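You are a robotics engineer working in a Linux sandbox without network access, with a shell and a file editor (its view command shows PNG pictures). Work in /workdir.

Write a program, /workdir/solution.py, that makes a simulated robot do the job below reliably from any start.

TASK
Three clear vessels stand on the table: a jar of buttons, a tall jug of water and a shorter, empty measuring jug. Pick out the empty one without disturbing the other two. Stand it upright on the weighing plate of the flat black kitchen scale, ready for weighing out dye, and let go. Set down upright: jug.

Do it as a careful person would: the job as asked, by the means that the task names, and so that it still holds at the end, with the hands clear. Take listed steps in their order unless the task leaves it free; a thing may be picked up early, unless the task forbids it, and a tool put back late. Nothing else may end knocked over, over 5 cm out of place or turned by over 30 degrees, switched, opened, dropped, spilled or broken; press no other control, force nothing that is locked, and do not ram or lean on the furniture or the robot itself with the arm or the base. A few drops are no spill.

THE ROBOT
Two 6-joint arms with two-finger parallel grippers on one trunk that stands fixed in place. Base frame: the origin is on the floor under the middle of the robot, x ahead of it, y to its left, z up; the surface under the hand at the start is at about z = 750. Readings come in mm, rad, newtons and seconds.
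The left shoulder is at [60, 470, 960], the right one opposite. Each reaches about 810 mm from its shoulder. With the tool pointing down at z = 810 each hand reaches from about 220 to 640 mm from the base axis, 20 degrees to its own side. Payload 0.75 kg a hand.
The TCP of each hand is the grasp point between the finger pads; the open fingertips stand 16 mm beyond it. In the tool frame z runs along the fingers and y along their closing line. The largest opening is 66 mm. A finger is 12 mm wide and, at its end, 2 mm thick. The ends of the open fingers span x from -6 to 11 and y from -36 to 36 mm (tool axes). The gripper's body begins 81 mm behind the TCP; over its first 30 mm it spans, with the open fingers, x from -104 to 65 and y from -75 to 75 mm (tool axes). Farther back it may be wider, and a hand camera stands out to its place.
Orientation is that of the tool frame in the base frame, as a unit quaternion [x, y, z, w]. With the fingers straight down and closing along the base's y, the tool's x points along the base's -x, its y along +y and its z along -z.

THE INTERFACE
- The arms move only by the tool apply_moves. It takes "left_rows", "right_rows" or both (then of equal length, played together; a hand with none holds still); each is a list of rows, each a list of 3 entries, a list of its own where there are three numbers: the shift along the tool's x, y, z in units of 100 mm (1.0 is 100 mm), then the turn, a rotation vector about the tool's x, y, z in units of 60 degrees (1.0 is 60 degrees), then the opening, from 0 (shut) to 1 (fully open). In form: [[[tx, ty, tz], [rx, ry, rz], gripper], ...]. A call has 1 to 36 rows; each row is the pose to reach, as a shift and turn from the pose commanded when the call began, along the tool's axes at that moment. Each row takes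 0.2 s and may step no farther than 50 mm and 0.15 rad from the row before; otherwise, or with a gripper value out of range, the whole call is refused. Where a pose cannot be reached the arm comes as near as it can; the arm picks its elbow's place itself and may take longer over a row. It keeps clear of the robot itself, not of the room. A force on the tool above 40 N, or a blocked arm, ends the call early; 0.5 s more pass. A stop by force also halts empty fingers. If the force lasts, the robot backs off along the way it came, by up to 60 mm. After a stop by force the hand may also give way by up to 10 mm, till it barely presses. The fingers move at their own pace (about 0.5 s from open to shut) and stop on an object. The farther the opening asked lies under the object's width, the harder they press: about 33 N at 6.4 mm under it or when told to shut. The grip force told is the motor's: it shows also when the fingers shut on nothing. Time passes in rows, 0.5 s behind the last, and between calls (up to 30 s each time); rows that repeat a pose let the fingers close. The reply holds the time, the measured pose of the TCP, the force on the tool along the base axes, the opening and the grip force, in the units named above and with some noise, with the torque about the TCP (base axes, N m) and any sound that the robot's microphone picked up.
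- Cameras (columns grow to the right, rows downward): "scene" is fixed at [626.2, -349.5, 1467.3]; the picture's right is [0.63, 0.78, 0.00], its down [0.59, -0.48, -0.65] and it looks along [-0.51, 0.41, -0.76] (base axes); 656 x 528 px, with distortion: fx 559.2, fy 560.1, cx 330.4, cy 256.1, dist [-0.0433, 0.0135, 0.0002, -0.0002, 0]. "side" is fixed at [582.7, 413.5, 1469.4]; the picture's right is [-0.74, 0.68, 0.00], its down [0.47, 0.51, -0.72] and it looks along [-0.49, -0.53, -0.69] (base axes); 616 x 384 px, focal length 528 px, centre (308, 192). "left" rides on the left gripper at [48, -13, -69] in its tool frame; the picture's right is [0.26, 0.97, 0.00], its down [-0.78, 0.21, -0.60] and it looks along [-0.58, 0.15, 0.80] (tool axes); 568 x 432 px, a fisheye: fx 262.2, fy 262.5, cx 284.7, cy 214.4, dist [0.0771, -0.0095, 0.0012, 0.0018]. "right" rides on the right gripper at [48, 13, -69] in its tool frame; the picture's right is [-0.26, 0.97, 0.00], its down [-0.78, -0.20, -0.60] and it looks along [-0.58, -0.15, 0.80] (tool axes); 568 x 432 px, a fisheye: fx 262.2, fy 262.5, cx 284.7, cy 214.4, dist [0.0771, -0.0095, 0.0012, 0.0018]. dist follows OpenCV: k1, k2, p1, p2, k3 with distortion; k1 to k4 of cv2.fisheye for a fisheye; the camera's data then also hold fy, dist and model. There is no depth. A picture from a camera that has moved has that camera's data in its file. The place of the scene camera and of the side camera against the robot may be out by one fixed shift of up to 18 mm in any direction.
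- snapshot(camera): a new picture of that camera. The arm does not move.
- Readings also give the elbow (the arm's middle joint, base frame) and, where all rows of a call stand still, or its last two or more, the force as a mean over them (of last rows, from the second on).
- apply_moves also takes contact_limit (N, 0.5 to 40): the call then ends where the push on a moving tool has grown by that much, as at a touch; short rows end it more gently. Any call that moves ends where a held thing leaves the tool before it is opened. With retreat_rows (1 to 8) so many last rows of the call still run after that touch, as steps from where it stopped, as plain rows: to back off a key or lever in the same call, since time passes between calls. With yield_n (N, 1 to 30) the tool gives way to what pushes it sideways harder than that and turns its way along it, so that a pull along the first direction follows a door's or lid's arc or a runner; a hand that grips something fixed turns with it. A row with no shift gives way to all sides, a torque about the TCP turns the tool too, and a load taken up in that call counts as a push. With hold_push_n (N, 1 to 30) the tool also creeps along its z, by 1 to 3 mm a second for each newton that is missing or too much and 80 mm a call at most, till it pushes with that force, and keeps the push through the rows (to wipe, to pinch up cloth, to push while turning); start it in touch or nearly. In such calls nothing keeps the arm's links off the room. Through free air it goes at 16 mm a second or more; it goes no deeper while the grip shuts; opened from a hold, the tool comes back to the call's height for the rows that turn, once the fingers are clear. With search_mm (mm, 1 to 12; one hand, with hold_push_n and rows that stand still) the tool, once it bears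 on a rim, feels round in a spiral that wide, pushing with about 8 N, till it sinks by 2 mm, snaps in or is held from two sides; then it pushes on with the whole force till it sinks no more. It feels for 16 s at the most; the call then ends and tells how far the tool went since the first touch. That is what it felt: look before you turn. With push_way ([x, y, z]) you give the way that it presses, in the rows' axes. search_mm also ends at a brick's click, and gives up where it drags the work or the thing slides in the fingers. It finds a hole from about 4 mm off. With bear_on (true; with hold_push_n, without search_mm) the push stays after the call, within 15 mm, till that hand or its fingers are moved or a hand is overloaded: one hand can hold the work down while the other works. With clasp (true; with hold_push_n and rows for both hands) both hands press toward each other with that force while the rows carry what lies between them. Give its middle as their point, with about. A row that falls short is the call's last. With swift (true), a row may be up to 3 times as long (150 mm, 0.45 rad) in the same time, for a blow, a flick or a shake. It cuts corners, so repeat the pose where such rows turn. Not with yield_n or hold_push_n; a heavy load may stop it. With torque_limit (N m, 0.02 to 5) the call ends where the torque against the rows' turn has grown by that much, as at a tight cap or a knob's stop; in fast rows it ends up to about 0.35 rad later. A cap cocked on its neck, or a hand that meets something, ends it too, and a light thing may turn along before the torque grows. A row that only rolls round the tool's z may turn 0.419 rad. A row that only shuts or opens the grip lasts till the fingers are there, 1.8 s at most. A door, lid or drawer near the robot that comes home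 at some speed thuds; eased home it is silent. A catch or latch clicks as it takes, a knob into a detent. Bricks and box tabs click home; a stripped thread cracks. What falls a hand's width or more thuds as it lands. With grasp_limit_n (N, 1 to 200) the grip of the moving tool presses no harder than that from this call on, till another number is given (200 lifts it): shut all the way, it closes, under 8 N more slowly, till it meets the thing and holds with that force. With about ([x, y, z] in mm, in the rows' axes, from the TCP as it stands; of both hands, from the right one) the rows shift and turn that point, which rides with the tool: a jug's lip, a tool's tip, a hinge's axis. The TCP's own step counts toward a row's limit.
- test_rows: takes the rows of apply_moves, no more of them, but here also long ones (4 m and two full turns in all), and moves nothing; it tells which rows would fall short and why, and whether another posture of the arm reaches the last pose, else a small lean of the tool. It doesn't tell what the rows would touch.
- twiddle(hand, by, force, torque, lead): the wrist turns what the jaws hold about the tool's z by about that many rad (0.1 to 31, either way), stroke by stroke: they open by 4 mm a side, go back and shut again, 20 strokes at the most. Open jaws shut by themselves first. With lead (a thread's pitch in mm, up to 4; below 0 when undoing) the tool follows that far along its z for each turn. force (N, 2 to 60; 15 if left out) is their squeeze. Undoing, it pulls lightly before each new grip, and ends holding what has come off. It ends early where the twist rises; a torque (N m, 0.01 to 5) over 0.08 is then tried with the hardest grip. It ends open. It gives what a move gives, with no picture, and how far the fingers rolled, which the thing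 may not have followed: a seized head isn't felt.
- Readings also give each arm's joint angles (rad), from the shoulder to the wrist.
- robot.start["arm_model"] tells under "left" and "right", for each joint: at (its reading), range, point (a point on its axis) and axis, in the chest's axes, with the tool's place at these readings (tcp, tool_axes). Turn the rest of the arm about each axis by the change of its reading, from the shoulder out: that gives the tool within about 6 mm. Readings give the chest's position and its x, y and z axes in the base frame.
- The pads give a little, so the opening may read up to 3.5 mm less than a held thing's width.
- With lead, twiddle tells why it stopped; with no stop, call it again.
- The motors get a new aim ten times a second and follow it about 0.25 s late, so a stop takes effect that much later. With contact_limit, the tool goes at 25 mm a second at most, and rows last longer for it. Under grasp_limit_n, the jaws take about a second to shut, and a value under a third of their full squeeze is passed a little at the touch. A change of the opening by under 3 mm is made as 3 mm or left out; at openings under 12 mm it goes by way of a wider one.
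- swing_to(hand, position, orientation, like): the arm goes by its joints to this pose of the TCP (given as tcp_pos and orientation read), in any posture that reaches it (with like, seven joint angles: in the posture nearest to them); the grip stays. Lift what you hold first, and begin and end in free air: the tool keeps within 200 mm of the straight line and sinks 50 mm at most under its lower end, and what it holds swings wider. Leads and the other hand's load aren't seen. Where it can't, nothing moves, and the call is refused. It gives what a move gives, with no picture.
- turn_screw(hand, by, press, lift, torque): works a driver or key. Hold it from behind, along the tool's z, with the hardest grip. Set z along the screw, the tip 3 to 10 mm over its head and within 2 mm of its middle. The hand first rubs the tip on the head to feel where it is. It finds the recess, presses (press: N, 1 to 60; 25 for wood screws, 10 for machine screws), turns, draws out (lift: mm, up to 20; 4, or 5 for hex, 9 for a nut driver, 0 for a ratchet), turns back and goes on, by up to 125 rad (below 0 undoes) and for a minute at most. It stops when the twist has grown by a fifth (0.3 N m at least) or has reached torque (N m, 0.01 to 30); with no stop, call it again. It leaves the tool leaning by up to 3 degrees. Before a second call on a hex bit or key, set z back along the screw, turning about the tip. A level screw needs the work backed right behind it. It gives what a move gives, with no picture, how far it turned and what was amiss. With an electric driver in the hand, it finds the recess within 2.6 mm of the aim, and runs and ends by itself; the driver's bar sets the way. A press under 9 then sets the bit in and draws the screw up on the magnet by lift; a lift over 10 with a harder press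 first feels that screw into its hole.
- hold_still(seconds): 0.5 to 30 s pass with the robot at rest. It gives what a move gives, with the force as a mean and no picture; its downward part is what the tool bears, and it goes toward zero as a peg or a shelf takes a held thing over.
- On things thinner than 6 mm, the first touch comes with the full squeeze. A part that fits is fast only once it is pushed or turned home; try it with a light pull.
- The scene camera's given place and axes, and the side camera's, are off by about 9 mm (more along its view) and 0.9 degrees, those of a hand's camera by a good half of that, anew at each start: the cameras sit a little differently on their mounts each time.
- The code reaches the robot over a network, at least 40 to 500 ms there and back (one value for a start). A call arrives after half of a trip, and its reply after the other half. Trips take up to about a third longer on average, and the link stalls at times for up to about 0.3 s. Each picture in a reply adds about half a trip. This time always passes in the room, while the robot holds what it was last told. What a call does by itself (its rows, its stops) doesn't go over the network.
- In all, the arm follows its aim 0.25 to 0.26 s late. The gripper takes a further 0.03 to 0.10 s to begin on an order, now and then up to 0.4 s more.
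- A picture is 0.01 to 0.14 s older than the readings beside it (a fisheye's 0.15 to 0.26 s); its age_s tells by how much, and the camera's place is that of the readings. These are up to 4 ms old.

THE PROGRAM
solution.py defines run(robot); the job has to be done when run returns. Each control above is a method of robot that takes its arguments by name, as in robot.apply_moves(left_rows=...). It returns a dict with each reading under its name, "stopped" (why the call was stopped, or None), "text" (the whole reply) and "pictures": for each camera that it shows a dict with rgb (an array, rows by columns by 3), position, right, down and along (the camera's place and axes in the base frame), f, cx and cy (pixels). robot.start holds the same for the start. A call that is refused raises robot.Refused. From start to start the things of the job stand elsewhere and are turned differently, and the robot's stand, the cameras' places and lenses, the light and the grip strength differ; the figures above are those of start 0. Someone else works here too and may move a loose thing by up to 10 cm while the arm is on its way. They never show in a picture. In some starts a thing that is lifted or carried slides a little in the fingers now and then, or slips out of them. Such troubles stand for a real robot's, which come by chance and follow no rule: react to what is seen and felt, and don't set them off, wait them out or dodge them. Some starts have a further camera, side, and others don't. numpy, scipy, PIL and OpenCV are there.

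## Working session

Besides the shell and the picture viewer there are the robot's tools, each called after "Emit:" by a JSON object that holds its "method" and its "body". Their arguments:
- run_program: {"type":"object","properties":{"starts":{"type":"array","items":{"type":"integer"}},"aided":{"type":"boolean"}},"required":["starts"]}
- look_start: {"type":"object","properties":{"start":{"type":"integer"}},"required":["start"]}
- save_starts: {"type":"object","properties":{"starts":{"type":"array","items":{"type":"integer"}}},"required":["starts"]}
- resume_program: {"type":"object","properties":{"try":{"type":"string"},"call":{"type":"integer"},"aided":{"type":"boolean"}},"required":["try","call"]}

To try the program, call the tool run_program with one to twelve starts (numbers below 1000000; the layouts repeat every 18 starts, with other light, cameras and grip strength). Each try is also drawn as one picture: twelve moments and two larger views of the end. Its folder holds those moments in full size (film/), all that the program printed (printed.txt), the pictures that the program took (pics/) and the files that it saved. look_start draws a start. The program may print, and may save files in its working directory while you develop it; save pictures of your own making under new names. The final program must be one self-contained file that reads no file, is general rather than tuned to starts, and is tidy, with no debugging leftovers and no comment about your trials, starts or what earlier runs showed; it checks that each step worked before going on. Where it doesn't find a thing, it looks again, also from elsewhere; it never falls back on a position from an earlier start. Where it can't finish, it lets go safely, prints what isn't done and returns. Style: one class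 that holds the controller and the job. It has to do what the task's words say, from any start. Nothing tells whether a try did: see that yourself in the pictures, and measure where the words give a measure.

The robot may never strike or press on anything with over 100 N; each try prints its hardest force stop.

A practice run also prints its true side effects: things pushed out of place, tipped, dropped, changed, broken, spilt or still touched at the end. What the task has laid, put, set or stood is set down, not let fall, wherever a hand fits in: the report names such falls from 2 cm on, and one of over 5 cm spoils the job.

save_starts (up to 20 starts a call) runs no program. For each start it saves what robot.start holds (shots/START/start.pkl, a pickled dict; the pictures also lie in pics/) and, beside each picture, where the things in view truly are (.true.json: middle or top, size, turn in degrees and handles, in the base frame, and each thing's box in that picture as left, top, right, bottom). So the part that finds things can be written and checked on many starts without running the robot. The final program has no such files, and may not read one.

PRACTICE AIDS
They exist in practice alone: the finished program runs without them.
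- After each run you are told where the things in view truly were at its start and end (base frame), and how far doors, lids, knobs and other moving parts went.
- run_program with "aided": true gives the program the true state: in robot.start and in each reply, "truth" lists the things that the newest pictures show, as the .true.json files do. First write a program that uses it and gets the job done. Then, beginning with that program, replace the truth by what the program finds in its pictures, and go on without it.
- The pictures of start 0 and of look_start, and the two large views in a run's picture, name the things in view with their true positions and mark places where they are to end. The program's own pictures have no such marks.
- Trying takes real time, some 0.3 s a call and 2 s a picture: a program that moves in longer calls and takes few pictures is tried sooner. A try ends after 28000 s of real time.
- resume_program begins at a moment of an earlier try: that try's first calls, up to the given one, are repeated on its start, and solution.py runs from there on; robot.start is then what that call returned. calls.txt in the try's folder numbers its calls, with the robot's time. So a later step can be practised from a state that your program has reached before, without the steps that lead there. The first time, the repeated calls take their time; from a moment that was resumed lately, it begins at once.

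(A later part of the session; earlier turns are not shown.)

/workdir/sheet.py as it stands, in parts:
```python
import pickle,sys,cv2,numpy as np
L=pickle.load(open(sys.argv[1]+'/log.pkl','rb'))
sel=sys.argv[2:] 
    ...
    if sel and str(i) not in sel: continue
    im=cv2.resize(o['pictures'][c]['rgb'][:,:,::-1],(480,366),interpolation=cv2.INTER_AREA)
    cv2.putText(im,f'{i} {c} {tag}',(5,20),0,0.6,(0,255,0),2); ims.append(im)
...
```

Emit:
{"method": "run_program", "body": {"starts": [2,3,4,5,6,8,9,10,11,12], "aided": true}}

```text
start 2: the program ran to its end; ended at 88 s after 68 calls; force stops 1, the hardest at 40 N; side effects: none; picture: runs/004_start2/film.png
truly, at the start (base frame, mm): dye jug middle [283.0, 213.0, 822.0], turned 45.0 degrees; kitchen scale pan top [338.0, -140.0, 768.0], turned -90.0 degrees; lid middle [340.0, 40.0, 917.0], turned -90.0 degrees; button jar middle [340.0, 40.0, 832.0], turned -90.0 degrees; kitchen scale middle [320.0, -140.0, 759.0], turned -90.0 degrees; row counter count key middle [459.0, 214.0, 771.0], slid to -0.0 (shut 0.0, open 2.0); row counter reset key middle [459.0, 180.0, 771.0], slid to -0.0 (shut 0.0, open 2.0); water jug middle [364.0, 420.0, 855.0], turned 0.0 degrees; kitchen scale tare button middle [234.0, -195.0, 769.0], slid to -0.0 (shut 0.0, open 2.0); button middle [352.0, 19.0, 757.0], turned -110.0 degrees; button middle [328.0, 19.0, 757.0], turned -160.0 degrees; row counter middle [470.0, 200.0, 759.0], turned -90.0 degrees; button middle [340.0, 40.0, 757.0], turned 0.0 degrees; button middle [365.0, 40.0, 757.0], turned -60.0 degrees; button middle [316.0, 40.0, 757.0], turned 150.0 degrees; button middle [352.0, 61.0, 757.0], turned 50.0 degrees
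truly, at the end (base frame, mm): dye jug middle [364.0, -78.0, 840.0], turned -21.0 degrees; kitchen scale pan top [338.0, -140.0, 768.0], turned -90.0 degrees; lid middle [335.0, 40.0, 917.0], turned -109.0 degrees; button jar middle [335.0, 40.0, 832.0], turned -109.0 degrees; button middle [311.0, 47.0, 757.0], turned 131.0 degrees; button middle [317.0, 24.0, 757.0], turned -179.0 degrees; button middle [335.0, 40.0, 757.0], turned -19.0 degrees; button middle [329.0, 64.0, 757.0], turned 81.0 degrees; button middle [340.0, 17.0, 757.0], turned -129.0 degrees; button middle [354.0, 56.0, 757.0], turned 32.0 degrees; button middle [359.0, 32.0, 757.0], turned -79.0 degrees; kitchen scale middle [320.0, -140.0, 759.0], turned -90.0 degrees; kitchen scale tare button middle [234.0, -195.0, 769.0], slid to -0.0 (shut 0.0, open 2.0); row counter reset key middle [459.0, 180.0, 771.0], slid to -0.0 (shut 0.0, open 2.0); row counter count key middle [459.0, 214.0, 771.0], slid to -0.0 (shut 0.0, open 2.0); row counter middle [470.0, 200.0, 759.0], turned -90.0 degrees
truly, parts that move: row counter count key slides from 0 (shut) to 2 (open) mm: -0 at the start, -0 to -0 on the way, -0 at the end; row counter reset key slides from 0 (shut) to 2 (open) mm: -0 at the start, -0 to -0 on the way, -0 at the end; kitchen scale tare button slides from 0 (shut) to 2 (open) mm: -0 at the start, -0 to -0 on the way, -0 at the end; warp beam turns from 0 (shut) to -14 (open) degrees: -0 at the start, -0 to -0 on the way, -0 at the end; warp beam wing nut turns from 0 (shut) to 180 (open) degrees: 0 at the start, 0 to 0 on the way, 0 at the end

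start 3: the program ran to its end; ended at 46 s after 40 calls; force stops 0; side effects: none; picture: runs/004_start3/film.png
truly, at the start (base frame, mm): dye jug middle [267.0, 163.0, 822.0], turned 21.0 degrees; kitchen scale pan top [338.0, -190.0, 768.0], turned -90.0 degrees; lid middle [340.0, -10.0, 917.0], turned -90.0 degrees; row counter count key middle [459.0, 164.0, 771.0], slid to -0.0 (shut 0.0, open 2.0); row counter reset key middle [459.0, 130.0, 771.0], slid to -0.0 (shut 0.0, open 2.0); water jug middle [364.0, 370.0, 855.0], turned 0.0 degrees; row counter middle [470.0, 150.0, 759.0], turned -90.0 degrees; button jar middle [340.0, -10.0, 832.0], turned -90.0 degrees; button middle [352.0, 11.0, 757.0], turned 50.0 degrees; button middle [328.0, 11.0, 757.0], turned 100.0 degrees; kitchen scale middle [320.0, -190.0, 759.0], turned -90.0 degrees; button middle [364.0, -10.0, 757.0], turned -60.0 degrees; button middle [340.0, -10.0, 757.0], turned 0.0 degrees; button middle [315.0, -10.0, 757.0], turned 150.0 degrees; red yarn sample card middle [480.0, 340.0, 751.0], turned -92.0 degrees; knot of waste yarn middle [559.0, 278.0, 757.0]
truly, at the end (base frame, mm): dye jug middle [344.0, -204.0, 840.0], turned -71.0 degrees; kitchen scale pan top [338.0, -190.0, 768.0], turned -90.0 degrees; lid middle [340.0, -10.0, 917.0], turned -90.0 degrees; button jar middle [340.0, -10.0, 832.0], turned -90.0 degrees; kitchen scale tare button middle [234.0, -245.0, 769.0], slid to -0.0 (shut 0.0, open 2.0); kitchen scale middle [320.0, -190.0, 759.0], turned -90.0 degrees; button middle [328.0, -31.0, 757.0], turned -160.0 degrees; button middle [315.0, -10.0, 757.0], turned 150.0 degrees; button middle [340.0, -10.0, 757.0], turned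 0.0 degrees; button middle [352.0, -31.0, 757.0], turned -110.0 degrees; button middle [328.0, 11.0, 757.0], turned 100.0 degrees; button middle [364.0, -10.0, 757.0], turned -60.0 degrees; button middle [352.0, 11.0, 757.0], turned 50.0 degrees; warp beam middle [533.0, -288.0, 764.0], turned to -0.0 degrees (shut 0.0, open -14.0); grooved heddle bar middle [633.0, -313.0, 781.0], turned 166.0 degrees; row counter reset key middle [459.0, 130.0, 771.0], slid to -0.0 (shut 0.0, open 2.0)
truly, parts that move: row counter count key slides from 0 (shut) to 2 (open) mm: -0 at the start, -0 to -0 on the way, -0 at the end; row counter reset key slides from 0 (shut) to 2 (open) mm: -0 at the start, -0 to -0 on the way, -0 at the end; kitchen scale tare button slides from 0 (shut) to 2 (open) mm: -0 at the start, -0 to -0 on the way, -0 at the end; warp beam turns from 0 (shut) to -14 (open) degrees: -0 at the start, -0 to -0 on the way, -0 at the end; warp beam wing nut turns from 0 (shut) to 180 (open) degrees: 0 at the start, 0 to 0 on the way, 0 at the end

start 4: the program ran to its end; ended at 49 s after 40 calls; force stops 0; side effects: none; picture: runs/004_start4/film.png
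truly, at the start (base frame, mm): dye jug middle [327.0, 241.0, 822.0], turned -139.0 degrees; kitchen scale pan top [338.0, -140.0, 768.0], turned -90.0 degrees; lid middle [340.0, 40.0, 917.0], turned -90.0 degrees; button jar middle [340.0, 40.0, 832.0], turned -90.0 degrees; kitchen scale middle [320.0, -140.0, 759.0], turned -90.0 degrees; button middle [352.0, 19.0, 757.0], turned -110.0 degrees; button middle [328.0, 19.0, 757.0], turned -160.0 degrees; water jug middle [364.0, 420.0, 855.0], turned 0.0 degrees; button middle [340.0, 40.0, 757.0], turned 0.0 degrees; button middle [365.0, 40.0, 757.0], turned -60.0 degrees; button middle [316.0, 40.0, 757.0], turned 150.0 degrees; button middle [352.0, 61.0, 757.0], turned 50.0 degrees; row counter count key middle [459.0, 214.0, 771.0], slid to -0.0 (shut 0.0, open 2.0); button middle [328.0, 61.0, 757.0], turned 100.0 degrees; row counter reset key middle [459.0, 180.0, 771.0], slid to -0.0 (shut 0.0, open 2.0); kitchen scale tare button middle [234.0, -195.0, 769.0], slid to -0.0 (shut 0.0, open 2.0)
truly, at the end (base frame, mm): dye jug middle [323.0, -154.0, 840.0], turned -143.0 degrees; kitchen scale pan top [338.0, -140.0, 768.0], turned -90.0 degrees; lid middle [340.0, 40.0, 917.0], turned -90.0 degrees; button jar middle [340.0, 40.0, 832.0], turned -90.0 degrees; kitchen scale tare button middle [234.0, -195.0, 769.0], slid to -0.0 (shut 0.0, open 2.0); button middle [316.0, 40.0, 757.0], turned 150.0 degrees; button middle [328.0, 19.0, 757.0], turned -160.0 degrees; button middle [328.0, 61.0, 757.0], turned 100.0 degrees; button middle [340.0, 40.0, 757.0], turned 0.0 degrees; button middle [352.0, 19.0, 757.0], turned -110.0 degrees; button middle [352.0, 61.0, 757.0], turned 50.0 degrees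; kitchen scale middle [320.0, -140.0, 759.0], turned -90.0 degrees; button middle [365.0, 40.0, 757.0], turned -60.0 degrees; warp beam middle [533.0, -238.0, 764.0], turned to -0.0 degrees (shut 0.0, open -14.0); row counter reset key middle [459.0, 180.0, 771.0], slid to -0.0 (shut 0.0, open 2.0); row counter count key middle [459.0, 214.0, 771.0], slid to -0.0 (shut 0.0, open 2.0)
truly, parts that move: row counter count key slides from 0 (shut) to 2 (open) mm: -0 at the start, -0 to -0 on the way, -0 at the end; row counter reset key slides from 0 (shut) to 2 (open) mm: -0 at the start, -0 to -0 on the way, -0 at the end; kitchen scale tare button slides from 0 (shut) to 2 (open) mm: -0 at the start, -0 to -0 on the way, -0 at the end; warp beam turns from 0 (shut) to -14 (open) degrees: -0 at the start, -0 to -0 on the way, -0 at the end; warp beam wing nut turns from 0 (shut) to 180 (open) degrees: 0 at the start, 0 to 0 on the way, 0 at the end

start 5: the program ran to its end; ended at 46 s after 40 calls; force stops 0; side effects: none; picture: runs/004_start5/film.png
truly, at the start (base frame, mm): dye jug middle [360.0, 277.0, 822.0], turned 10.0 degrees; kitchen scale pan top [388.0, -90.0, 768.0], turned -90.0 degrees; lid middle [390.0, 90.0, 917.0], turned -90.0 degrees; kitchen scale middle [370.0, -90.0, 759.0], turned -90.0 degrees; button jar middle [390.0, 90.0, 832.0], turned -90.0 degrees; kitchen scale tare button middle [284.0, -145.0, 769.0], slid to -0.0 (shut 0.0, open 2.0); button middle [378.0, 69.0, 757.0], turned -160.0 degrees; button middle [402.0, 69.0, 757.0], turned -110.0 degrees; button middle [366.0, 90.0, 757.0], turned 150.0 degrees; row counter count key middle [509.0, 264.0, 771.0], slid to -0.0 (shut 0.0, open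 2.0); row counter reset key middle [509.0, 230.0, 771.0], slid to -0.0 (shut 0.0, open 2.0); button middle [390.0, 90.0, 757.0], turned 0.0 degrees; button middle [414.0, 90.0, 757.0], turned -60.0 degrees; button middle [378.0, 111.0, 757.0], turned 100.0 degrees; row counter middle [520.0, 250.0, 759.0], turned -90.0 degrees; button middle [402.0, 111.0, 757.0], turned 50.0 degrees
truly, at the end (base frame, mm): dye jug middle [383.0, -109.0, 840.0], turned -85.0 degrees; kitchen scale pan top [388.0, -90.0, 768.0], turned -90.0 degrees; lid middle [390.0, 90.0, 917.0], turned -90.0 degrees; button jar middle [390.0, 90.0, 832.0], turned -90.0 degrees; button middle [366.0, 90.0, 757.0], turned 150.0 degrees; button middle [378.0, 69.0, 757.0], turned -160.0 degrees; button middle [378.0, 111.0, 757.0], turned 100.0 degrees; button middle [390.0, 90.0, 757.0], turned 0.0 degrees; button middle [402.0, 69.0, 757.0], turned -110.0 degrees; button middle [402.0, 111.0, 757.0], turned 50.0 degrees; button middle [414.0, 90.0, 757.0], turned -60.0 degrees; kitchen scale tare button middle [284.0, -145.0, 769.0], slid to -0.0 (shut 0.0, open 2.0); kitchen scale middle [370.0, -90.0, 759.0], turned -90.0 degrees; warp beam middle [583.0, -188.0, 764.0], turned to -0.0 degrees (shut 0.0, open -14.0); row counter reset key middle [509.0, 230.0, 771.0], slid to -0.0 (shut 0.0, open 2.0); row counter count key middle [509.0, 264.0, 771.0], slid to -0.0 (shut 0.0, open 2.0)
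truly, parts that move: kitchen scale tare button slides from 0 (shut) to 2 (open) mm: -0 at the start, -0 to -0 on the way, -0 at the end; row counter count key slides from 0 (shut) to 2 (open) mm: -0 at the start, -0 to -0 on the way, -0 at the end; row counter reset key slides from 0 (shut) to 2 (open) mm: -0 at the start, -0 to -0 on the way, -0 at the end; warp beam turns from 0 (shut) to -14 (open) degrees: -0 at the start, -0 to -0 on the way, -0 at the end; warp beam wing nut turns from 0 (shut) to 180 (open) degrees: 0 at the start, 0 to 0 on the way, 0 at the end

start 6: the program ran to its end; ended at 49 s after 40 calls; force stops 0; side effects: none; picture: runs/004_start6/film.png
truly, at the start (base frame, mm): dye jug middle [335.0, 247.0, 822.0], turned 177.0 degrees; kitchen scale pan top [338.0, -140.0, 768.0], turned -90.0 degrees; lid middle [340.0, 40.0, 917.0], turned -90.0 degrees; button jar middle [340.0, 40.0, 832.0], turned -90.0 degrees; button middle [352.0, 19.0, 757.0], turned -110.0 degrees; button middle [328.0, 19.0, 757.0], turned -160.0 degrees; kitchen scale middle [320.0, -140.0, 759.0], turned -90.0 degrees; button middle [340.0, 40.0, 757.0], turned 0.0 degrees; button middle [365.0, 40.0, 757.0], turned -60.0 degrees; button middle [316.0, 40.0, 757.0], turned 150.0 degrees; button middle [352.0, 61.0, 757.0], turned 50.0 degrees; button middle [328.0, 61.0, 757.0], turned 100.0 degrees; water jug middle [364.0, 420.0, 855.0], turned 0.0 degrees; row counter count key middle [459.0, 214.0, 771.0], slid to -0.0 (shut 0.0, open 2.0); row counter reset key middle [459.0, 180.0, 771.0], slid to -0.0 (shut 0.0, open 2.0); kitchen scale tare button middle [234.0, -195.0, 769.0], slid to -0.0 (shut 0.0, open 2.0)
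truly, at the end (base frame, mm): dye jug middle [352.0, -137.0, 840.0], turned 80.0 degrees; kitchen scale pan top [338.0, -140.0, 768.0], turned -90.0 degrees; lid middle [340.0, 40.0, 917.0], turned -90.0 degrees; button jar middle [340.0, 40.0, 832.0], turned -90.0 degrees; kitchen scale tare button middle [234.0, -195.0, 769.0], slid to -0.0 (shut 0.0, open 2.0); button middle [316.0, 40.0, 757.0], turned 150.0 degrees; button middle [328.0, 19.0, 757.0], turned -160.0 degrees; button middle [328.0, 61.0, 757.0], turned 100.0 degrees; button middle [340.0, 40.0, 757.0], turned 0.0 degrees; kitchen scale middle [320.0, -140.0, 759.0], turned -90.0 degrees; button middle [352.0, 19.0, 757.0], turned -110.0 degrees; button middle [352.0, 61.0, 757.0], turned 50.0 degrees; button middle [365.0, 40.0, 757.0], turned -60.0 degrees; warp beam middle [533.0, -238.0, 764.0], turned to -0.0 degrees (shut 0.0, open -14.0); row counter reset key middle [459.0, 180.0, 771.0], slid to -0.0 (shut 0.0, open 2.0); row counter count key middle [459.0, 214.0, 771.0], slid to -0.0 (shut 0.0, open 2.0)
truly, parts that move: row counter count key slides from 0 (shut) to 2 (open) mm: -0 at the start, -0 to -0 on the way, -0 at the end; row counter reset key slides from 0 (shut) to 2 (open) mm: -0 at the start, -0 to -0 on the way, -0 at the end; kitchen scale tare button slides from 0 (shut) to 2 (open) mm: -0 at the start, -0 to -0 on the way, -0 at the end; warp beam turns from 0 (shut) to -14 (open) degrees: -0 at the start, -0 to -0 on the way, -0 at the end; warp beam wing nut turns from 0 (shut) to 180 (open) degrees: 0 at the start, 0 to 0 on the way, 0 at the end

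start 8: the program ran to its end; ended at 73 s after 64 calls; force stops 1, the hardest at 40 N; side effects: none; picture: runs/004_start8/film.png
truly, at the start (base frame, mm): dye jug middle [291.0, 232.0, 822.0], turned 89.0 degrees; kitchen scale pan top [388.0, -140.0, 768.0], turned -90.0 degrees; lid middle [390.0, 40.0, 917.0], turned -90.0 degrees; kitchen scale middle [370.0, -140.0, 759.0], turned -90.0 degrees; kitchen scale tare button middle [284.0, -195.0, 769.0], slid to -0.0 (shut 0.0, open 2.0); button jar middle [390.0, 40.0, 832.0], turned -90.0 degrees; button middle [378.0, 19.0, 757.0], turned -160.0 degrees; button middle [402.0, 19.0, 757.0], turned -110.0 degrees; button middle [366.0, 40.0, 757.0], turned 150.0 degrees; button middle [390.0, 40.0, 757.0], turned 0.0 degrees; button middle [414.0, 40.0, 757.0], turned -60.0 degrees; button middle [378.0, 61.0, 757.0], turned 100.0 degrees; button middle [402.0, 61.0, 757.0], turned 50.0 degrees; row counter reset key middle [509.0, 180.0, 771.0], slid to -0.0 (shut 0.0, open 2.0); row counter count key middle [509.0, 214.0, 771.0], slid to -0.0 (shut 0.0, open 2.0); water jug middle [414.0, 420.0, 855.0], turned 0.0 degrees
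truly, at the end (base frame, mm): dye jug middle [400.0, -137.0, 840.0], turned 48.0 degrees; kitchen scale pan top [388.0, -140.0, 768.0], turned -90.0 degrees; lid middle [390.0, 40.0, 917.0], turned -90.0 degrees; button jar middle [390.0, 40.0, 832.0], turned -90.0 degrees; kitchen scale tare button middle [284.0, -195.0, 769.0], slid to -0.0 (shut 0.0, open 2.0); kitchen scale middle [370.0, -140.0, 759.0], turned -90.0 degrees; button middle [366.0, 40.0, 757.0], turned 150.0 degrees; button middle [378.0, 19.0, 757.0], turned -160.0 degrees; button middle [378.0, 61.0, 757.0], turned 100.0 degrees; button middle [390.0, 40.0, 757.0], turned 0.0 degrees; button middle [402.0, 19.0, 757.0], turned -110.0 degrees; warp beam middle [583.0, -238.0, 764.0], turned to -0.0 degrees (shut 0.0, open -14.0); button middle [402.0, 61.0, 757.0], turned 50.0 degrees; button middle [414.0, 40.0, 757.0], turned -60.0 degrees; grooved heddle bar middle [683.0, -262.0, 781.0], turned 166.0 degrees; row counter reset key middle [509.0, 180.0, 771.0], slid to -0.0 (shut 0.0, open 2.0)
truly, parts that move: kitchen scale tare button slides from 0 (shut) to 2 (open) mm: -0 at the start, -0 to -0 on the way, -0 at the end; row counter reset key slides from 0 (shut) to 2 (open) mm: -0 at the start, -0 to -0 on the way, -0 at the end; row counter count key slides from 0 (shut) to 2 (open) mm: -0 at the start, -0 to -0 on the way, -0 at the end; warp beam turns from 0 (shut) to -14 (open) degrees: -0 at the start, -0 to -0 on the way, -0 at the end; warp beam wing nut turns from 0 (shut) to 180 (open) degrees: 0 at the start, 0 to 0 on the way, 0 at the end

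start 9: the program ran to its end; ended at 52 s after 40 calls; force stops 0; side effects: none; picture: runs/004_start9/film.png
truly, at the start (base frame, mm): dye jug middle [290.0, 204.0, 822.0], turned 72.0 degrees; kitchen scale pan top [338.0, -140.0, 768.0], turned -90.0 degrees; lid middle [340.0, 40.0, 917.0], turned -90.0 degrees; button jar middle [340.0, 40.0, 832.0], turned -90.0 degrees; kitchen scale middle [320.0, -140.0, 759.0], turned -90.0 degrees; button middle [352.0, 19.0, 757.0], turned -110.0 degrees; button middle [328.0, 19.0, 757.0], turned -160.0 degrees; water jug middle [364.0, 420.0, 855.0], turned 0.0 degrees; button middle [340.0, 40.0, 757.0], turned 0.0 degrees; button middle [365.0, 40.0, 757.0], turned -60.0 degrees; button middle [316.0, 40.0, 757.0], turned 150.0 degrees; row counter count key middle [459.0, 214.0, 771.0], slid to -0.0 (shut 0.0, open 2.0); row counter reset key middle [459.0, 180.0, 771.0], slid to -0.0 (shut 0.0, open 2.0); button middle [352.0, 61.0, 757.0], turned 50.0 degrees; kitchen scale tare button middle [234.0, -195.0, 769.0], slid to -0.0 (shut 0.0, open 2.0); button middle [328.0, 61.0, 757.0], turned 100.0 degrees
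truly, at the end (base frame, mm): dye jug middle [353.0, -131.0, 840.0], turned 37.0 degrees; kitchen scale pan top [338.0, -140.0, 768.0], turned -90.0 degrees; lid middle [340.0, 40.0, 917.0], turned -90.0 degrees; button jar middle [340.0, 40.0, 832.0], turned -90.0 degrees; kitchen scale tare button middle [234.0, -195.0, 769.0], slid to -0.0 (shut 0.0, open 2.0); button middle [316.0, 40.0, 757.0], turned 150.0 degrees; button middle [328.0, 19.0, 757.0], turned -160.0 degrees; button middle [328.0, 61.0, 757.0], turned 100.0 degrees; button middle [340.0, 40.0, 757.0], turned 0.0 degrees; button middle [352.0, 19.0, 757.0], turned -110.0 degrees; button middle [352.0, 61.0, 757.0], turned 50.0 degrees; button middle [365.0, 40.0, 757.0], turned -60.0 degrees; kitchen scale middle [320.0, -140.0, 759.0], turned -90.0 degrees; warp beam middle [533.0, -238.0, 764.0], turned to -0.0 degrees (shut 0.0, open -14.0); row counter reset key middle [459.0, 180.0, 771.0], slid to -0.0 (shut 0.0, open 2.0); row counter count key middle [459.0, 214.0, 771.0], slid to -0.0 (shut 0.0, open 2.0)
truly, parts that move: row counter count key slides from 0 (shut) to 2 (open) mm: -0 at the start, -0 to -0 on the way, -0 at the end; row counter reset key slides from 0 (shut) to 2 (open) mm: -0 at the start, -0 to -0 on the way, -0 at the end; kitchen scale tare button slides from 0 (shut) to 2 (open) mm: -0 at the start, -0 to -0 on the way, -0 at the end; warp beam wing nut turns from 0 (shut) to 180 (open) degrees: 0 at the start, 0 to 0 on the way, 0 at the end; warp beam turns from 0 (shut) to -14 (open) degrees: -0 at the start, -0 to -0 on the way, -0 at the end

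start 10: the program ran to its end; ended at 47 s after 40 calls; force stops 0; side effects: none; picture: runs/004_start10/film.png
truly, at the start (base frame, mm): dye jug middle [279.0, 284.0, 822.0], turned 78.0 degrees; kitchen scale pan top [388.0, -90.0, 768.0], turned -90.0 degrees; lid middle [390.0, 90.0, 917.0], turned -90.0 degrees; kitchen scale middle [370.0, -90.0, 759.0], turned -90.0 degrees; button jar middle [390.0, 90.0, 832.0], turned -90.0 degrees; kitchen scale tare button middle [284.0, -145.0, 769.0], slid to -0.0 (shut 0.0, open 2.0); button middle [378.0, 69.0, 757.0], turned -160.0 degrees; button middle [402.0, 69.0, 757.0], turned -110.0 degrees; button middle [366.0, 90.0, 757.0], turned 150.0 degrees; button middle [390.0, 90.0, 757.0], turned 0.0 degrees; button middle [414.0, 90.0, 757.0], turned -60.0 degrees; water jug middle [414.0, 470.0, 855.0], turned 0.0 degrees; row counter count key middle [509.0, 264.0, 771.0], slid to -0.0 (shut 0.0, open 2.0); button middle [378.0, 111.0, 757.0], turned 100.0 degrees; row counter reset key middle [509.0, 230.0, 771.0], slid to -0.0 (shut 0.0, open 2.0); button middle [402.0, 111.0, 757.0], turned 50.0 degrees
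truly, at the end (base frame, mm): dye jug middle [399.0, -88.0, 840.0], turned 25.0 degrees; kitchen scale pan top [388.0, -90.0, 768.0], turned -90.0 degrees; lid middle [390.0, 90.0, 917.0], turned -90.0 degrees; button jar middle [390.0, 90.0, 832.0], turned -90.0 degrees; button middle [366.0, 90.0, 757.0], turned 150.0 degrees; button middle [378.0, 69.0, 757.0], turned -160.0 degrees; button middle [378.0, 111.0, 757.0], turned 100.0 degrees; button middle [390.0, 90.0, 757.0], turned 0.0 degrees; button middle [402.0, 69.0, 757.0], turned -110.0 degrees; button middle [402.0, 111.0, 757.0], turned 50.0 degrees; kitchen scale tare button middle [284.0, -145.0, 769.0], slid to -0.0 (shut 0.0, open 2.0); button middle [414.0, 90.0, 757.0], turned -60.0 degrees; kitchen scale middle [370.0, -90.0, 759.0], turned -90.0 degrees; warp beam middle [583.0, -188.0, 764.0], turned to -0.0 degrees (shut 0.0, open -14.0); row counter reset key middle [509.0, 230.0, 771.0], slid to -0.0 (shut 0.0, open 2.0); row counter count key middle [509.0, 264.0, 771.0], slid to -0.0 (shut 0.0, open 2.0)
truly, parts that move: kitchen scale tare button slides from 0 (shut) to 2 (open) mm: -0 at the start, -0 to -0 on the way, -0 at the end; row counter count key slides from 0 (shut) to 2 (open) mm: -0 at the start, -0 to -0 on the way, -0 at the end; row counter reset key slides from 0 (shut) to 2 (open) mm: -0 at the start, -0 to -0 on the way, -0 at the end; warp beam turns from 0 (shut) to -14 (open) degrees: -0 at the start, -0 to -0 on the way, -0 at the end; warp beam wing nut turns from 0 (shut) to 180 (open) degrees: 0 at the start, 0 to 0 on the way, 0 at the end

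start 11: the program ran to its end; ended at 44 s after 40 calls; force stops 0; side effects: none; picture: runs/004_start11/film.png
truly, at the start (base frame, mm): dye jug middle [326.0, 293.0, 822.0], turned 133.0 degrees; kitchen scale pan top [338.0, -90.0, 768.0], turned -90.0 degrees; lid middle [340.0, 90.0, 917.0], turned -90.0 degrees; button jar middle [340.0, 90.0, 832.0], turned -90.0 degrees; kitchen scale middle [320.0, -90.0, 759.0], turned -90.0 degrees; button middle [352.0, 69.0, 757.0], turned -110.0 degrees; button middle [328.0, 69.0, 757.0], turned -160.0 degrees; button middle [365.0, 90.0, 757.0], turned -60.0 degrees; button middle [340.0, 90.0, 757.0], turned 0.0 degrees; button middle [316.0, 90.0, 757.0], turned 150.0 degrees; button middle [352.0, 111.0, 757.0], turned 50.0 degrees; button middle [328.0, 111.0, 757.0], turned 100.0 degrees; water jug middle [364.0, 470.0, 855.0], turned 0.0 degrees; kitchen scale tare button middle [234.0, -145.0, 769.0], slid to -0.0 (shut 0.0, open 2.0); warp beam wing nut middle [576.0, -19.0, 764.0], turned to 0.0 degrees (shut 0.0, open 180.0); warp beam middle [533.0, -188.0, 764.0], turned to -0.0 degrees (shut 0.0, open -14.0)
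truly, at the end (base frame, mm): dye jug middle [359.0, -79.0, 840.0], turned 54.0 degrees; kitchen scale pan top [338.0, -90.0, 768.0], turned -90.0 degrees; lid middle [340.0, 90.0, 917.0], turned -90.0 degrees; kitchen scale tare button middle [234.0, -145.0, 769.0], slid to -0.0 (shut 0.0, open 2.0); button jar middle [340.0, 90.0, 832.0], turned -90.0 degrees; kitchen scale middle [320.0, -90.0, 759.0], turned -90.0 degrees; warp beam middle [533.0, -188.0, 764.0], turned to -0.0 degrees (shut 0.0, open -14.0); button middle [316.0, 90.0, 757.0], turned 150.0 degrees; button middle [328.0, 69.0, 757.0], turned -160.0 degrees; button middle [328.0, 111.0, 757.0], turned 100.0 degrees; button middle [340.0, 90.0, 757.0], turned 0.0 degrees; button middle [352.0, 69.0, 757.0], turned -110.0 degrees; button middle [352.0, 111.0, 757.0], turned 50.0 degrees; button middle [365.0, 90.0, 757.0], turned -60.0 degrees; grooved heddle bar middle [633.0, -213.0, 781.0], turned 166.0 degrees; row counter reset key middle [459.0, 230.0, 771.0], slid to -0.0 (shut 0.0, open 2.0)
truly, parts that move: kitchen scale tare button slides from 0 (shut) to 2 (open) mm: -0 at the start, -0 to -0 on the way, -0 at the end; warp beam wing nut turns from 0 (shut) to 180 (open) degrees: 0 at the start, 0 to 0 on the way, 0 at the end; warp beam turns from 0 (shut) to -14 (open) degrees: -0 at the start, -0 to -0 on the way, -0 at the end; row counter count key slides from 0 (shut) to 2 (open) mm: -0 at the start, -0 to -0 on the way, -0 at the end; row counter reset key slides from 0 (shut) to 2 (open) mm: -0 at the start, -0 to -0 on the way, -0 at the end

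start 12: the program ran to its end; ended at 65 s after 40 calls; force stops 0; side effects: none; picture: runs/004_start12/film.png
truly, at the start (base frame, mm): dye jug middle [273.0, 289.0, 822.0], turned -5.0 degrees; kitchen scale pan top [338.0, -90.0, 768.0], turned -90.0 degrees; lid middle [340.0, 90.0, 917.0], turned -90.0 degrees; button jar middle [340.0, 90.0, 832.0], turned -90.0 degrees; kitchen scale middle [320.0, -90.0, 759.0], turned -90.0 degrees; water jug middle [364.0, 470.0, 855.0], turned 0.0 degrees; button middle [352.0, 69.0, 757.0], turned -110.0 degrees; button middle [328.0, 69.0, 757.0], turned -160.0 degrees; button middle [365.0, 90.0, 757.0], turned -60.0 degrees; button middle [340.0, 90.0, 757.0], turned 0.0 degrees; button middle [316.0, 90.0, 757.0], turned 150.0 degrees; button middle [352.0, 111.0, 757.0], turned 50.0 degrees; button middle [328.0, 111.0, 757.0], turned 100.0 degrees; kitchen scale tare button middle [234.0, -145.0, 769.0], slid to -0.0 (shut 0.0, open 2.0); warp beam wing nut middle [576.0, -19.0, 764.0], turned to 0.0 degrees (shut 0.0, open 180.0); row counter count key middle [459.0, 264.0, 771.0], slid to -0.0 (shut 0.0, open 2.0)
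truly, at the end (base frame, mm): dye jug middle [335.0, -108.0, 840.0], turned -100.0 degrees; kitchen scale pan top [338.0, -90.0, 768.0], turned -90.0 degrees; lid middle [340.0, 90.0, 917.0], turned -90.0 degrees; kitchen scale tare button middle [234.0, -145.0, 769.0], slid to -0.0 (shut 0.0, open 2.0); button jar middle [340.0, 90.0, 832.0], turned -90.0 degrees; kitchen scale middle [320.0, -90.0, 759.0], turned -90.0 degrees; warp beam middle [533.0, -188.0, 764.0], turned to -0.0 degrees (shut 0.0, open -14.0); button middle [316.0, 90.0, 757.0], turned 150.0 degrees; button middle [328.0, 69.0, 757.0], turned -160.0 degrees; button middle [328.0, 111.0, 757.0], turned 100.0 degrees; button middle [340.0, 90.0, 757.0], turned 0.0 degrees; button middle [352.0, 69.0, 757.0], turned -110.0 degrees; button middle [352.0, 111.0, 757.0], turned 50.0 degrees; button middle [365.0, 90.0, 757.0], turned -60.0 degrees; grooved heddle bar middle [633.0, -213.0, 781.0], turned 166.0 degrees; row counter reset key middle [459.0, 230.0, 771.0], slid to -0.0 (shut 0.0, open 2.0)
truly, parts that move: kitchen scale tare button slides from 0 (shut) to 2 (open) mm: -0 at the start, -0 to -0 on the way, -0 at the end; warp beam wing nut turns from 0 (shut) to 180 (open) degrees: 0 at the start, 0 to 0 on the way, 0 at the end; row counter count key slides from 0 (shut) to 2 (open) mm: -0 at the start, -0 to -0 on the way, -0 at the end; warp beam turns from 0 (shut) to -14 (open) degrees: -0 at the start, -0 to -0 on the way, -0 at the end; row counter reset key slides from 0 (shut) to 2 (open) mm: -0 at the start, -0 to -0 on the way, -0 at the end
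```

```bash
cd /workdir; f(){ sed -E 's/ q \[[^]]*\]//; s/ +/ /g' | cut -c1-330; }; sed -n '6,22p' runs/004_start2/log.txt | f; echo; sed -n '6,16p' runs/004_start8/log.txt | f; grep -h -E "^tilt|END" runs/004_*/log.txt | paste - - | cut -c1-80; grep -h lift runs/004_*/log.txt | sed -E 's/.* w ([0-9.]+) .*JUG(.*)/\1 \2/' | cut -c1-50 | paste - - -
```

```text
tilt 25 -110 588.3154168600482
18.1 high [ 218. 236. 1038.] err [ 1.3 -1.1 -1.6] [ 0.4 -0. -0.3] F [9.4, -9.5, 4.5] w 66.1 0.0 JUG [273. 203. 750.] 45.0 0 
20.2 pre [216. 226. 941.] err [ 3.4 -0.5 5.9] [-0.5 -1. -0.1] F [1.3, 0.7, 7.8] w 66.1 0.0 JUG [333. 200. 750.] 45.0 0 
22.6 high [ 286. 233. 1038.] err [-2.7 0.2 1.9] [-0.3 -0.5 -0. ] F [-10.5, 5.7, -6.8] w 66.1 0.0 JUG [341. 200. 750.] 45.0 0 
24.8 pre [284. 223. 941.] err [-0.2 1.7 7.2] [-0.4 -0.9 -0.1] F [1.2, 0.6, 7.0] w 66.1 0.1 JUG [341. 200. 750.] 45.0 0 
27.4 down [282. 203. 875.] err [ 1.7 -0.4 7.2] [-0.3 -0.7 -0.2] F [2.0, -1.5, 6.8] w 56.0 0.0 JUG [341. 200. 750.] 45.0 0 
28.6 fix [281. 204. 868.] err [ 1.7 -2. 6.8] [-0.3 -0.7 -0.1] F [2.5, 0.4, 7.1] w 56.0 0.1 JUG [341. 200. 750.] 45.0 0 
30.6 shut [281. 204. 868.] err [ 1. -1.8 5.5] [-0.3 -0.8 -0.1] F [-0.7, 1.1, 4.7] w 4.1 19.9 JUG [335. 181. 754.] 28.0 5 
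33.0 lift [282. 203. 930.] err [ -3.2 2.4 -12.1] [ 1.2 1. -0.2] F [-0.2, -1.6, -12.1] w 4.1 20.0 JUG [331. 187. 795.] 28.0 3 
35.2 carry [341. 177. 930.] err [-5.1 0.9 0.9] [-0.1 0.2 -0.5] F [-11.0, 8.1, -0.8] w 4.1 19.9 JUG [391. 164. 809.] 36.0 4 
37.0 carry [388. 131. 930.] err [-3.8 3.9 1.3] [-0.1 0.3 -0.2] F [-11.1, 9.7, -1.3] w 4.1 19.8 JUG [441. 130. 810.] 45.0 4 
38.8 carry [420. 74. 930.] err [-2. 4.8 0.2] [0.4 0.2 0.1] F [-13.2, 13.7, -4.6] w 4.1 19.8 JUG [475. 82. 809.] 54.0 4 
40.4 carry [431. 17. 930.] err [-3.3 4.3 -0.6] [ 0.4 0.3 -0.1] F [-14.4, 16.7, -3.5] w 4.1 19.7 JUG [486. 27. 808.] 56.0 4 
41.9 carry [417. -31. 930.] err [ 0.5 3.1 -0.1] [0.6 0.2 0.2] F [-17.5, 19.8, -5.7] w 4.1 20.1 JUG [476. -30. 808.] 48.0 4 
43.5 carry [389. -75. 930.] err [ 1.8 3.1 -1.7] [ 0.6 -0. 0.3] F [-18.7, 27.5, -5.9] w 4.1 19.6 JUG [449. -81. 806.] 41.0 4 
45.1 carry [ 345. -112. 930.] err [ 0.9 2.8 -0.6] [ 0.9 -0.1 0.1] F [-8.8, 14.3, -1.6] w 4.1 20.4 JUG [ 402. -127. 806.] 33.0 4 
47.1 carry [ 282. -131. 930.] err [ -0. 2.7 -29.6] [3.1 0.7 0.2] F [-4.9, 9.5, -3.3] w 4.1 20.0 JUG [ 335. -150. 775.] 25.0 1 stopped in row 5 (left hand): the force on the tool passed its limit at 40 N (the readings are from after the stop); the commanded pose is now the measured one 

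tilt 35 -95 585.8475434131127
14.7 high [ 224. 215. 1032.] err [ 0.2 -0.6 -1. ] [ 0.4 0.2 -0.2] F [5.4, -11.9, 5.2] w 66.0 0.0 JUG [291. 218. 750.] 89.0 0 
16.6 pre [231. 202. 937.] err [0.8 0.3 7. ] [-0.8 -0.6 -0.2] F [0.4, 0.2, 8.3] w 66.0 0.0 JUG [291. 218. 750.] 89.0 0 
18.9 down [245. 180. 875.] err [ 1.8 -0.3 5. ] [-0.4 -0.3 0. ] F [-0.8, 4.1, 6.8] w 56.0 0.1 JUG [291. 218. 750.] 89.0 0 
20.0 fix [243. 180. 870.] err [ 3.1 -1.5 7.6] [-0.7 -0.5 -0. ] F [2.1, -0.5, 9.0] w 56.0 0.1 JUG [291. 218. 750.] 89.0 0 
21.9 shut [243. 180. 870.] err [ 3.2 -1.8 6.6] [-0.7 -0.6 0.2] F [2.1, -1.8, 5.5] w 5.0 20.2 JUG [295. 210. 751.] 81.0 1 
24.2 lift [245. 180. 930.] err [-3.4 3. -9.3] [1.3 0.8 0.1] F [0.2, -1.6, -13.9] w 5.0 20.3 JUG [288. 215. 794.] 80.0 1 
26.3 carry [332. 190. 930.] err [-3.4 1.5 1.5] [-0.2 0.3 0. ] F [-11.2, 6.5, -1.7] w 5.0 20.0 JUG [379. 220. 804.] 78.0 1 
28.0 carry [406. 161. 930.] err [-2.9 1.1 1.3] [-0.3 0.1 0. ] F [-13.9, 8.1, -2.8] w 5.0 20.0 JUG [454. 187. 804.] 75.0 1 
29.6 carry [452. 107. 930.] err [-1.8 2. 0.4] [-0.1 -0. 0.2] F [-13.6, 10.3, -3.0] w 5.0 20.2 JUG [503. 132. 804.] 72.0 1 
31.3 carry [478. 49. 930.] err [-0.8 1.8 0. ] [-0. 0.2 0. ] F [-17.4, 13.5, -2.9] w 4.2 20.4 JUG [532. 65. 800.] 68.0 5 
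tilt 15 -120 588.6241604857778	END offset [-2.1 -4.1  0. ]
tilt 15 -120 565.8601205203854	END offset [12.5 -0.7  0. ]
tilt 15 -120 565.8601205203854	END offset [-0.5 -3.7  0. ]
tilt 25 -110 588.3154168600482	END offset [12.5 67.2  0. ]
tilt 45 -95 585.8111715331535	END offset [ 1.3 -0.3  0. ]
tilt 25 -110 588.3154168600482	END offset [-3.4 -5.3  0. ]
tilt 15 -120 588.6241604857778	END offset [-6.3 -4.6  0. ]
tilt 25 -110 588.3154168600482	END offset [ 11.5 -11.3   0. ]
tilt 35 -95 585.8475434131127	END offset [ 2.3 -7.8  0. ]
tilt 25 -110 588.3154168600482	END offset [3.4 0.3 0. ]
3.1  [273. 266. 798.] 69.0 2  	2.2  [340. 280. 803.] 120.0 6  	3.5  [264. 293. 799.] -14.0 2  
4.1  [331. 187. 795.] 28.0 3  	4.6  [ 362. -141.  777.] 24.0 9  ['stops so far: 1	8.4  [254. 158. 796.] 19.0 4  
4.0  [329. 247. 797.] -148.0 2  	3.3  [342. 273. 792.] 13.0 3  	2.7  [359. 243. 799.] 161.0 7  
5.0  [288. 215. 794.] 80.0 1  	5.0  [ 406. -144.  785.] 42.0 1  ['stops so far: 1	3.4  [283. 192. 796.] 67.0 3  
```

```bash
cd /workdir; f(){ sed -E 's/ +/ /g' | cut -c1-300; }; sed -n '17,22p' runs/004_start8/log.txt | f; for s in 2 3 4 5 6 8 9 10 11 12; do echo -n "$s: "; grep -E "shut|lift|carry|low|touch" runs/004_start$s/log.txt | head -12 | sed -E 's/.* w ([0-9.]+) ([0-9]+).*JUG \[ *[-0-9.]+ +[-0-9.]+ +([0-9]+).\] [-0-9.]+ ([0-9]+).*/\1:\3:\4/' | tr '\n' ' '; grep lift runs/004_start$s/log.txt | head -1| sed -E 's/.* w ([0-9.]+) ([0-9]+).*/grip \2/'; done; for s in 3 4 5 6 9 10 11 12; do grep -E "carry" runs/004_start$s/log.txt | tail -2 | sed -E 's/ +/ /g; s/.*(err \[[^]]*\]).*(F \[[^]]*\]).*(q \[[^]]*\]).*/\1 \2 \3/' | paste - -; done
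```

```text
33.0 carry [477. -12. 930.] err [ 0.4 2.2 -0.5] [-0. 0. 0.4] F [-19.2, 18.3, -3.0] w 4.2 20.1 q [ 0.76 0.71 1.05 0.41 0.89 -0.86] JUG [534. -1. 800.] 64.0 5 
34.6 carry [450. -68. 930.] err [ 0.6 1.3 -0.9] [0.3 0.2 0.4] F [-20.9, 24.8, -5.6] w 4.0 19.7 q [ 0.85 0.85 0.79 0.36 1. -0.78] JUG [507. -61. 800.] 59.0 5 
36.3 carry [ 404. -121. 930.] err [ 1.1 1.2 -2. ] [0.4 0. 0. ] F [-15.2, 21.7, -4.1] w 4.0 19.8 q [ 0.96 0.98 0.55 0.33 1.1 -0.72] JUG [ 461. -120. 800.] 54.0 5 
37.8 carry [ 331. -149. 930.] err [ 30.9 15. -24.5] [2.5 1.3 2.1] F [-18.5, 29.9, -4.7] w 4.0 20.2 q [ 1.03 0.96 0.64 0.32 1.06 -0.7 ] JUG [ 418. -135. 777.] 52.0 4 stopped in row 4 (left hand): the force on the tool passed its limit at 40 N (the readings are from after the stop); the commanded pose
40.6 [ 362. -134. 906.] err [-0.2 0.5 -1.6] [ 0.2 0.2 -0. ] F [-10.9, 17.5, -4.2] w 65.5 0.1 q [ 1.03 0.97 0.64 0.32 1.06 -0.7 ] JUG [ 411. -139. 768.] 52.0 0 ['stops so far: 1, the hardest at 40 N']
42.0 [ 362. -134. 986.] err [-2. 1.3 -7.3] [-0.7 -0.2 -0.2] F [-6.6, 8.7, 0.2] w 65.5 0.1 q [ 1.03 1.04 0.25 0.29 1.35 -0.61] JUG [ 411. -139. 768.] 52.0 0 ['left hand out of reach, approached as far as the arm can: row 4 (row 4: the arm is stretched; short by 11.0 mm and 0.0 rad)', 'stops so far: 1
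2: 4.1:754:5 4.1:795:3 4.1:809:4 4.1:810:4 4.1:809:4 4.1:808:4 4.1:808:4 4.1:806:4 4.1:806:4 4.1:775:1 4.6:777:10 4.6:777:9 grip 20
3: 8.4:752:1 8.4:796:4 8.4:800:3 8.4:810:2 8.2:811:3 8.2:811:3 8.2:810:3 8.4:810:3 8.4:810:3 8.4:808:3 8.4:790:3 8.4:775:3 grip 32
4: 4.0:752:2 4.0:797:2 4.0:805:0 4.0:806:0 3.2:804:3 3.2:803:3 3.2:803:3 3.2:800:3 2.9:802:4 2.5:771:3 2.9:770:1 2.9:769:1 grip 32
5: 3.9:751:0 3.3:792:3 3.3:804:4 3.3:805:5 3.3:806:5 2.6:802:4 2.6:804:4 2.6:802:4 2.6:802:4 2.5:775:4 2.5:771:3 2.5:769:0 grip 20
6: 2.7:755:6 2.7:799:7 2.7:812:6 2.7:812:7 2.7:812:7 2.7:810:7 2.7:809:7 2.7:808:7 2.7:807:7 2.7:782:7 2.7:775:7 2.7:775:8 grip 32
8: 5.0:751:1 5.0:794:1 5.0:804:1 5.0:804:1 5.0:804:1 4.2:800:5 4.2:800:5 4.0:800:5 4.0:800:5 4.0:777:4 5.0:771:3 5.0:785:1 grip 20
9: 3.4:752:1 3.4:796:3 3.4:808:1 3.4:807:1 3.4:807:2 3.4:806:2 3.4:803:2 3.4:803:2 3.4:801:2 3.4:777:4 3.4:772:3 3.2:773:2 grip 33
10: 3.1:751:0 3.1:798:2 3.1:805:1 3.1:806:1 3.1:806:1 3.1:804:1 3.1:803:1 3.1:803:2 3.1:804:2 3.1:777:4 3.1:770:2 3.1:768:0 grip 28
11: 2.2:754:4 2.2:803:6 2.2:810:5 2.2:808:6 2.2:808:6 2.2:806:6 2.2:805:7 2.2:803:7 2.2:802:7 2.2:777:8 2.2:776:8 2.2:776:7 grip 32
12: 3.5:752:2 3.5:799:2 3.5:805:1 3.5:805:0 3.5:804:0 3.5:803:1 3.5:802:1 3.5:800:1 3.5:799:1 3.5:776:3 3.5:769:1 3.5:769:0 grip 24
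err [ 2. 2.6 -3. ] F [-18.1, 29.6, -3.6] q [ 1.05 0.95 0.68 0.43 0.83 -0.73]	err [ 1.9 1. -4.8] F [6.0, -10.4, 3.9] q [ 1.17 0.95 0.68 0.39 0.82 -0.68]
err [ 2.4 0.9 -0.5] F [-17.0, 28.7, -5.3] q [ 1.04 0.96 0.52 0.24 1.31 -0.77]	err [ 3.4 2.4 -29.3] F [16.7, -36.2, -0.8] q [ 1.14 0.95 0.62 0.26 1.26 -0.83]
err [ 1. 2. -1.3] F [-17.4, 24.3, -5.1] q [ 0.93 0.99 0.42 0.17 1.53 -0.97]	err [ 1.5 3.7 -26.1] F [-3.3, 5.0, -9.2] q [ 1.03 0.92 0.64 0.18 1.44 -1.07]
err [ 2.2 3.1 -2.3] F [-18.1, 32.9, -7.3] q [ 1.04 0.93 0.58 0.24 1.28 -0.78]	err [ 2.4 3.3 -26.4] F [9.2, -18.4, -5.1] q [ 1.14 0.93 0.65 0.26 1.25 -0.83]
err [ 2.8 2.6 -3.3] F [-8.4, 13.4, -2.5] q [ 1.03 0.93 0.58 0.25 1.27 -0.79]	err [ 2.5 1.8 -25.7] F [9.7, -19.8, -2.9] q [ 1.14 0.93 0.64 0.26 1.25 -0.83]
err [ 1.4 -0.1 -0.5] F [-11.8, 16.4, -2.4] q [ 0.92 1.04 0.32 0.17 1.59 -0.97]	err [ 0.6 2. -26.7] F [1.1, -1.2, -7.5] q [ 1.03 0.92 0.64 0.18 1.44 -1.07]
err [ 2.4 2.2 -4.1] F [-16.4, 25.2, -7.0] q [ 1.01 0.78 0.82 0.15 1.33 -0.93]	err [ 3.5 3.8 -26.7] F [15.5, -29.5, -1.4] q [ 1.11 0.78 0.9 0.17 1.31 -1.01]
err [ 2.6 3.3 -4.3] F [-16.4, 26.8, -6.6] q [ 1. 0.77 0.84 0.16 1.32 -0.94]	err [ 2. 3.1 -25.8] F [15.2, -28.3, -2.0] q [ 1.11 0.78 0.9 0.17 1.31 -1.01]
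```

```bash
cd /workdir; cat > pick.py <<'E'
import pickle,sys,cv2,numpy as np,glob
# usage: pick.py runglob cam:tag [cam:tag...]
ims=[]
for spec in sys.argv[2:]:
  for f in sorted(glob.glob(sys.argv[1]+'/log.pkl')):
    L=pickle.load(open(f,'rb'))
    for i,(c,o,last,tag) in enumerate(L):
        if f'{c}:{tag}'==spec:
            im=cv2.resize(o['pictures'][c]['rgb'][:,:,::-1],(400,304),interpolation=cv2.INTER_AREA)
            cv2.putText(im,f'{f.split("/")[1]} {i} {c} {tag}',(5,295),0,0.5,(0,255,0),1); ims.append(im); break
while len(ims)%5: ims.append(np.zeros_like(ims[0]))
cv2.imwrite('v/a.png',np.vstack([np.hstack(ims[i:i+5]) for i in range(0,len(ims),5)]))
E
python3 pick.py 'runs/004_start[3-8]' left:survey left:top left:pre right:over left:end
```

```text
(no output)
```

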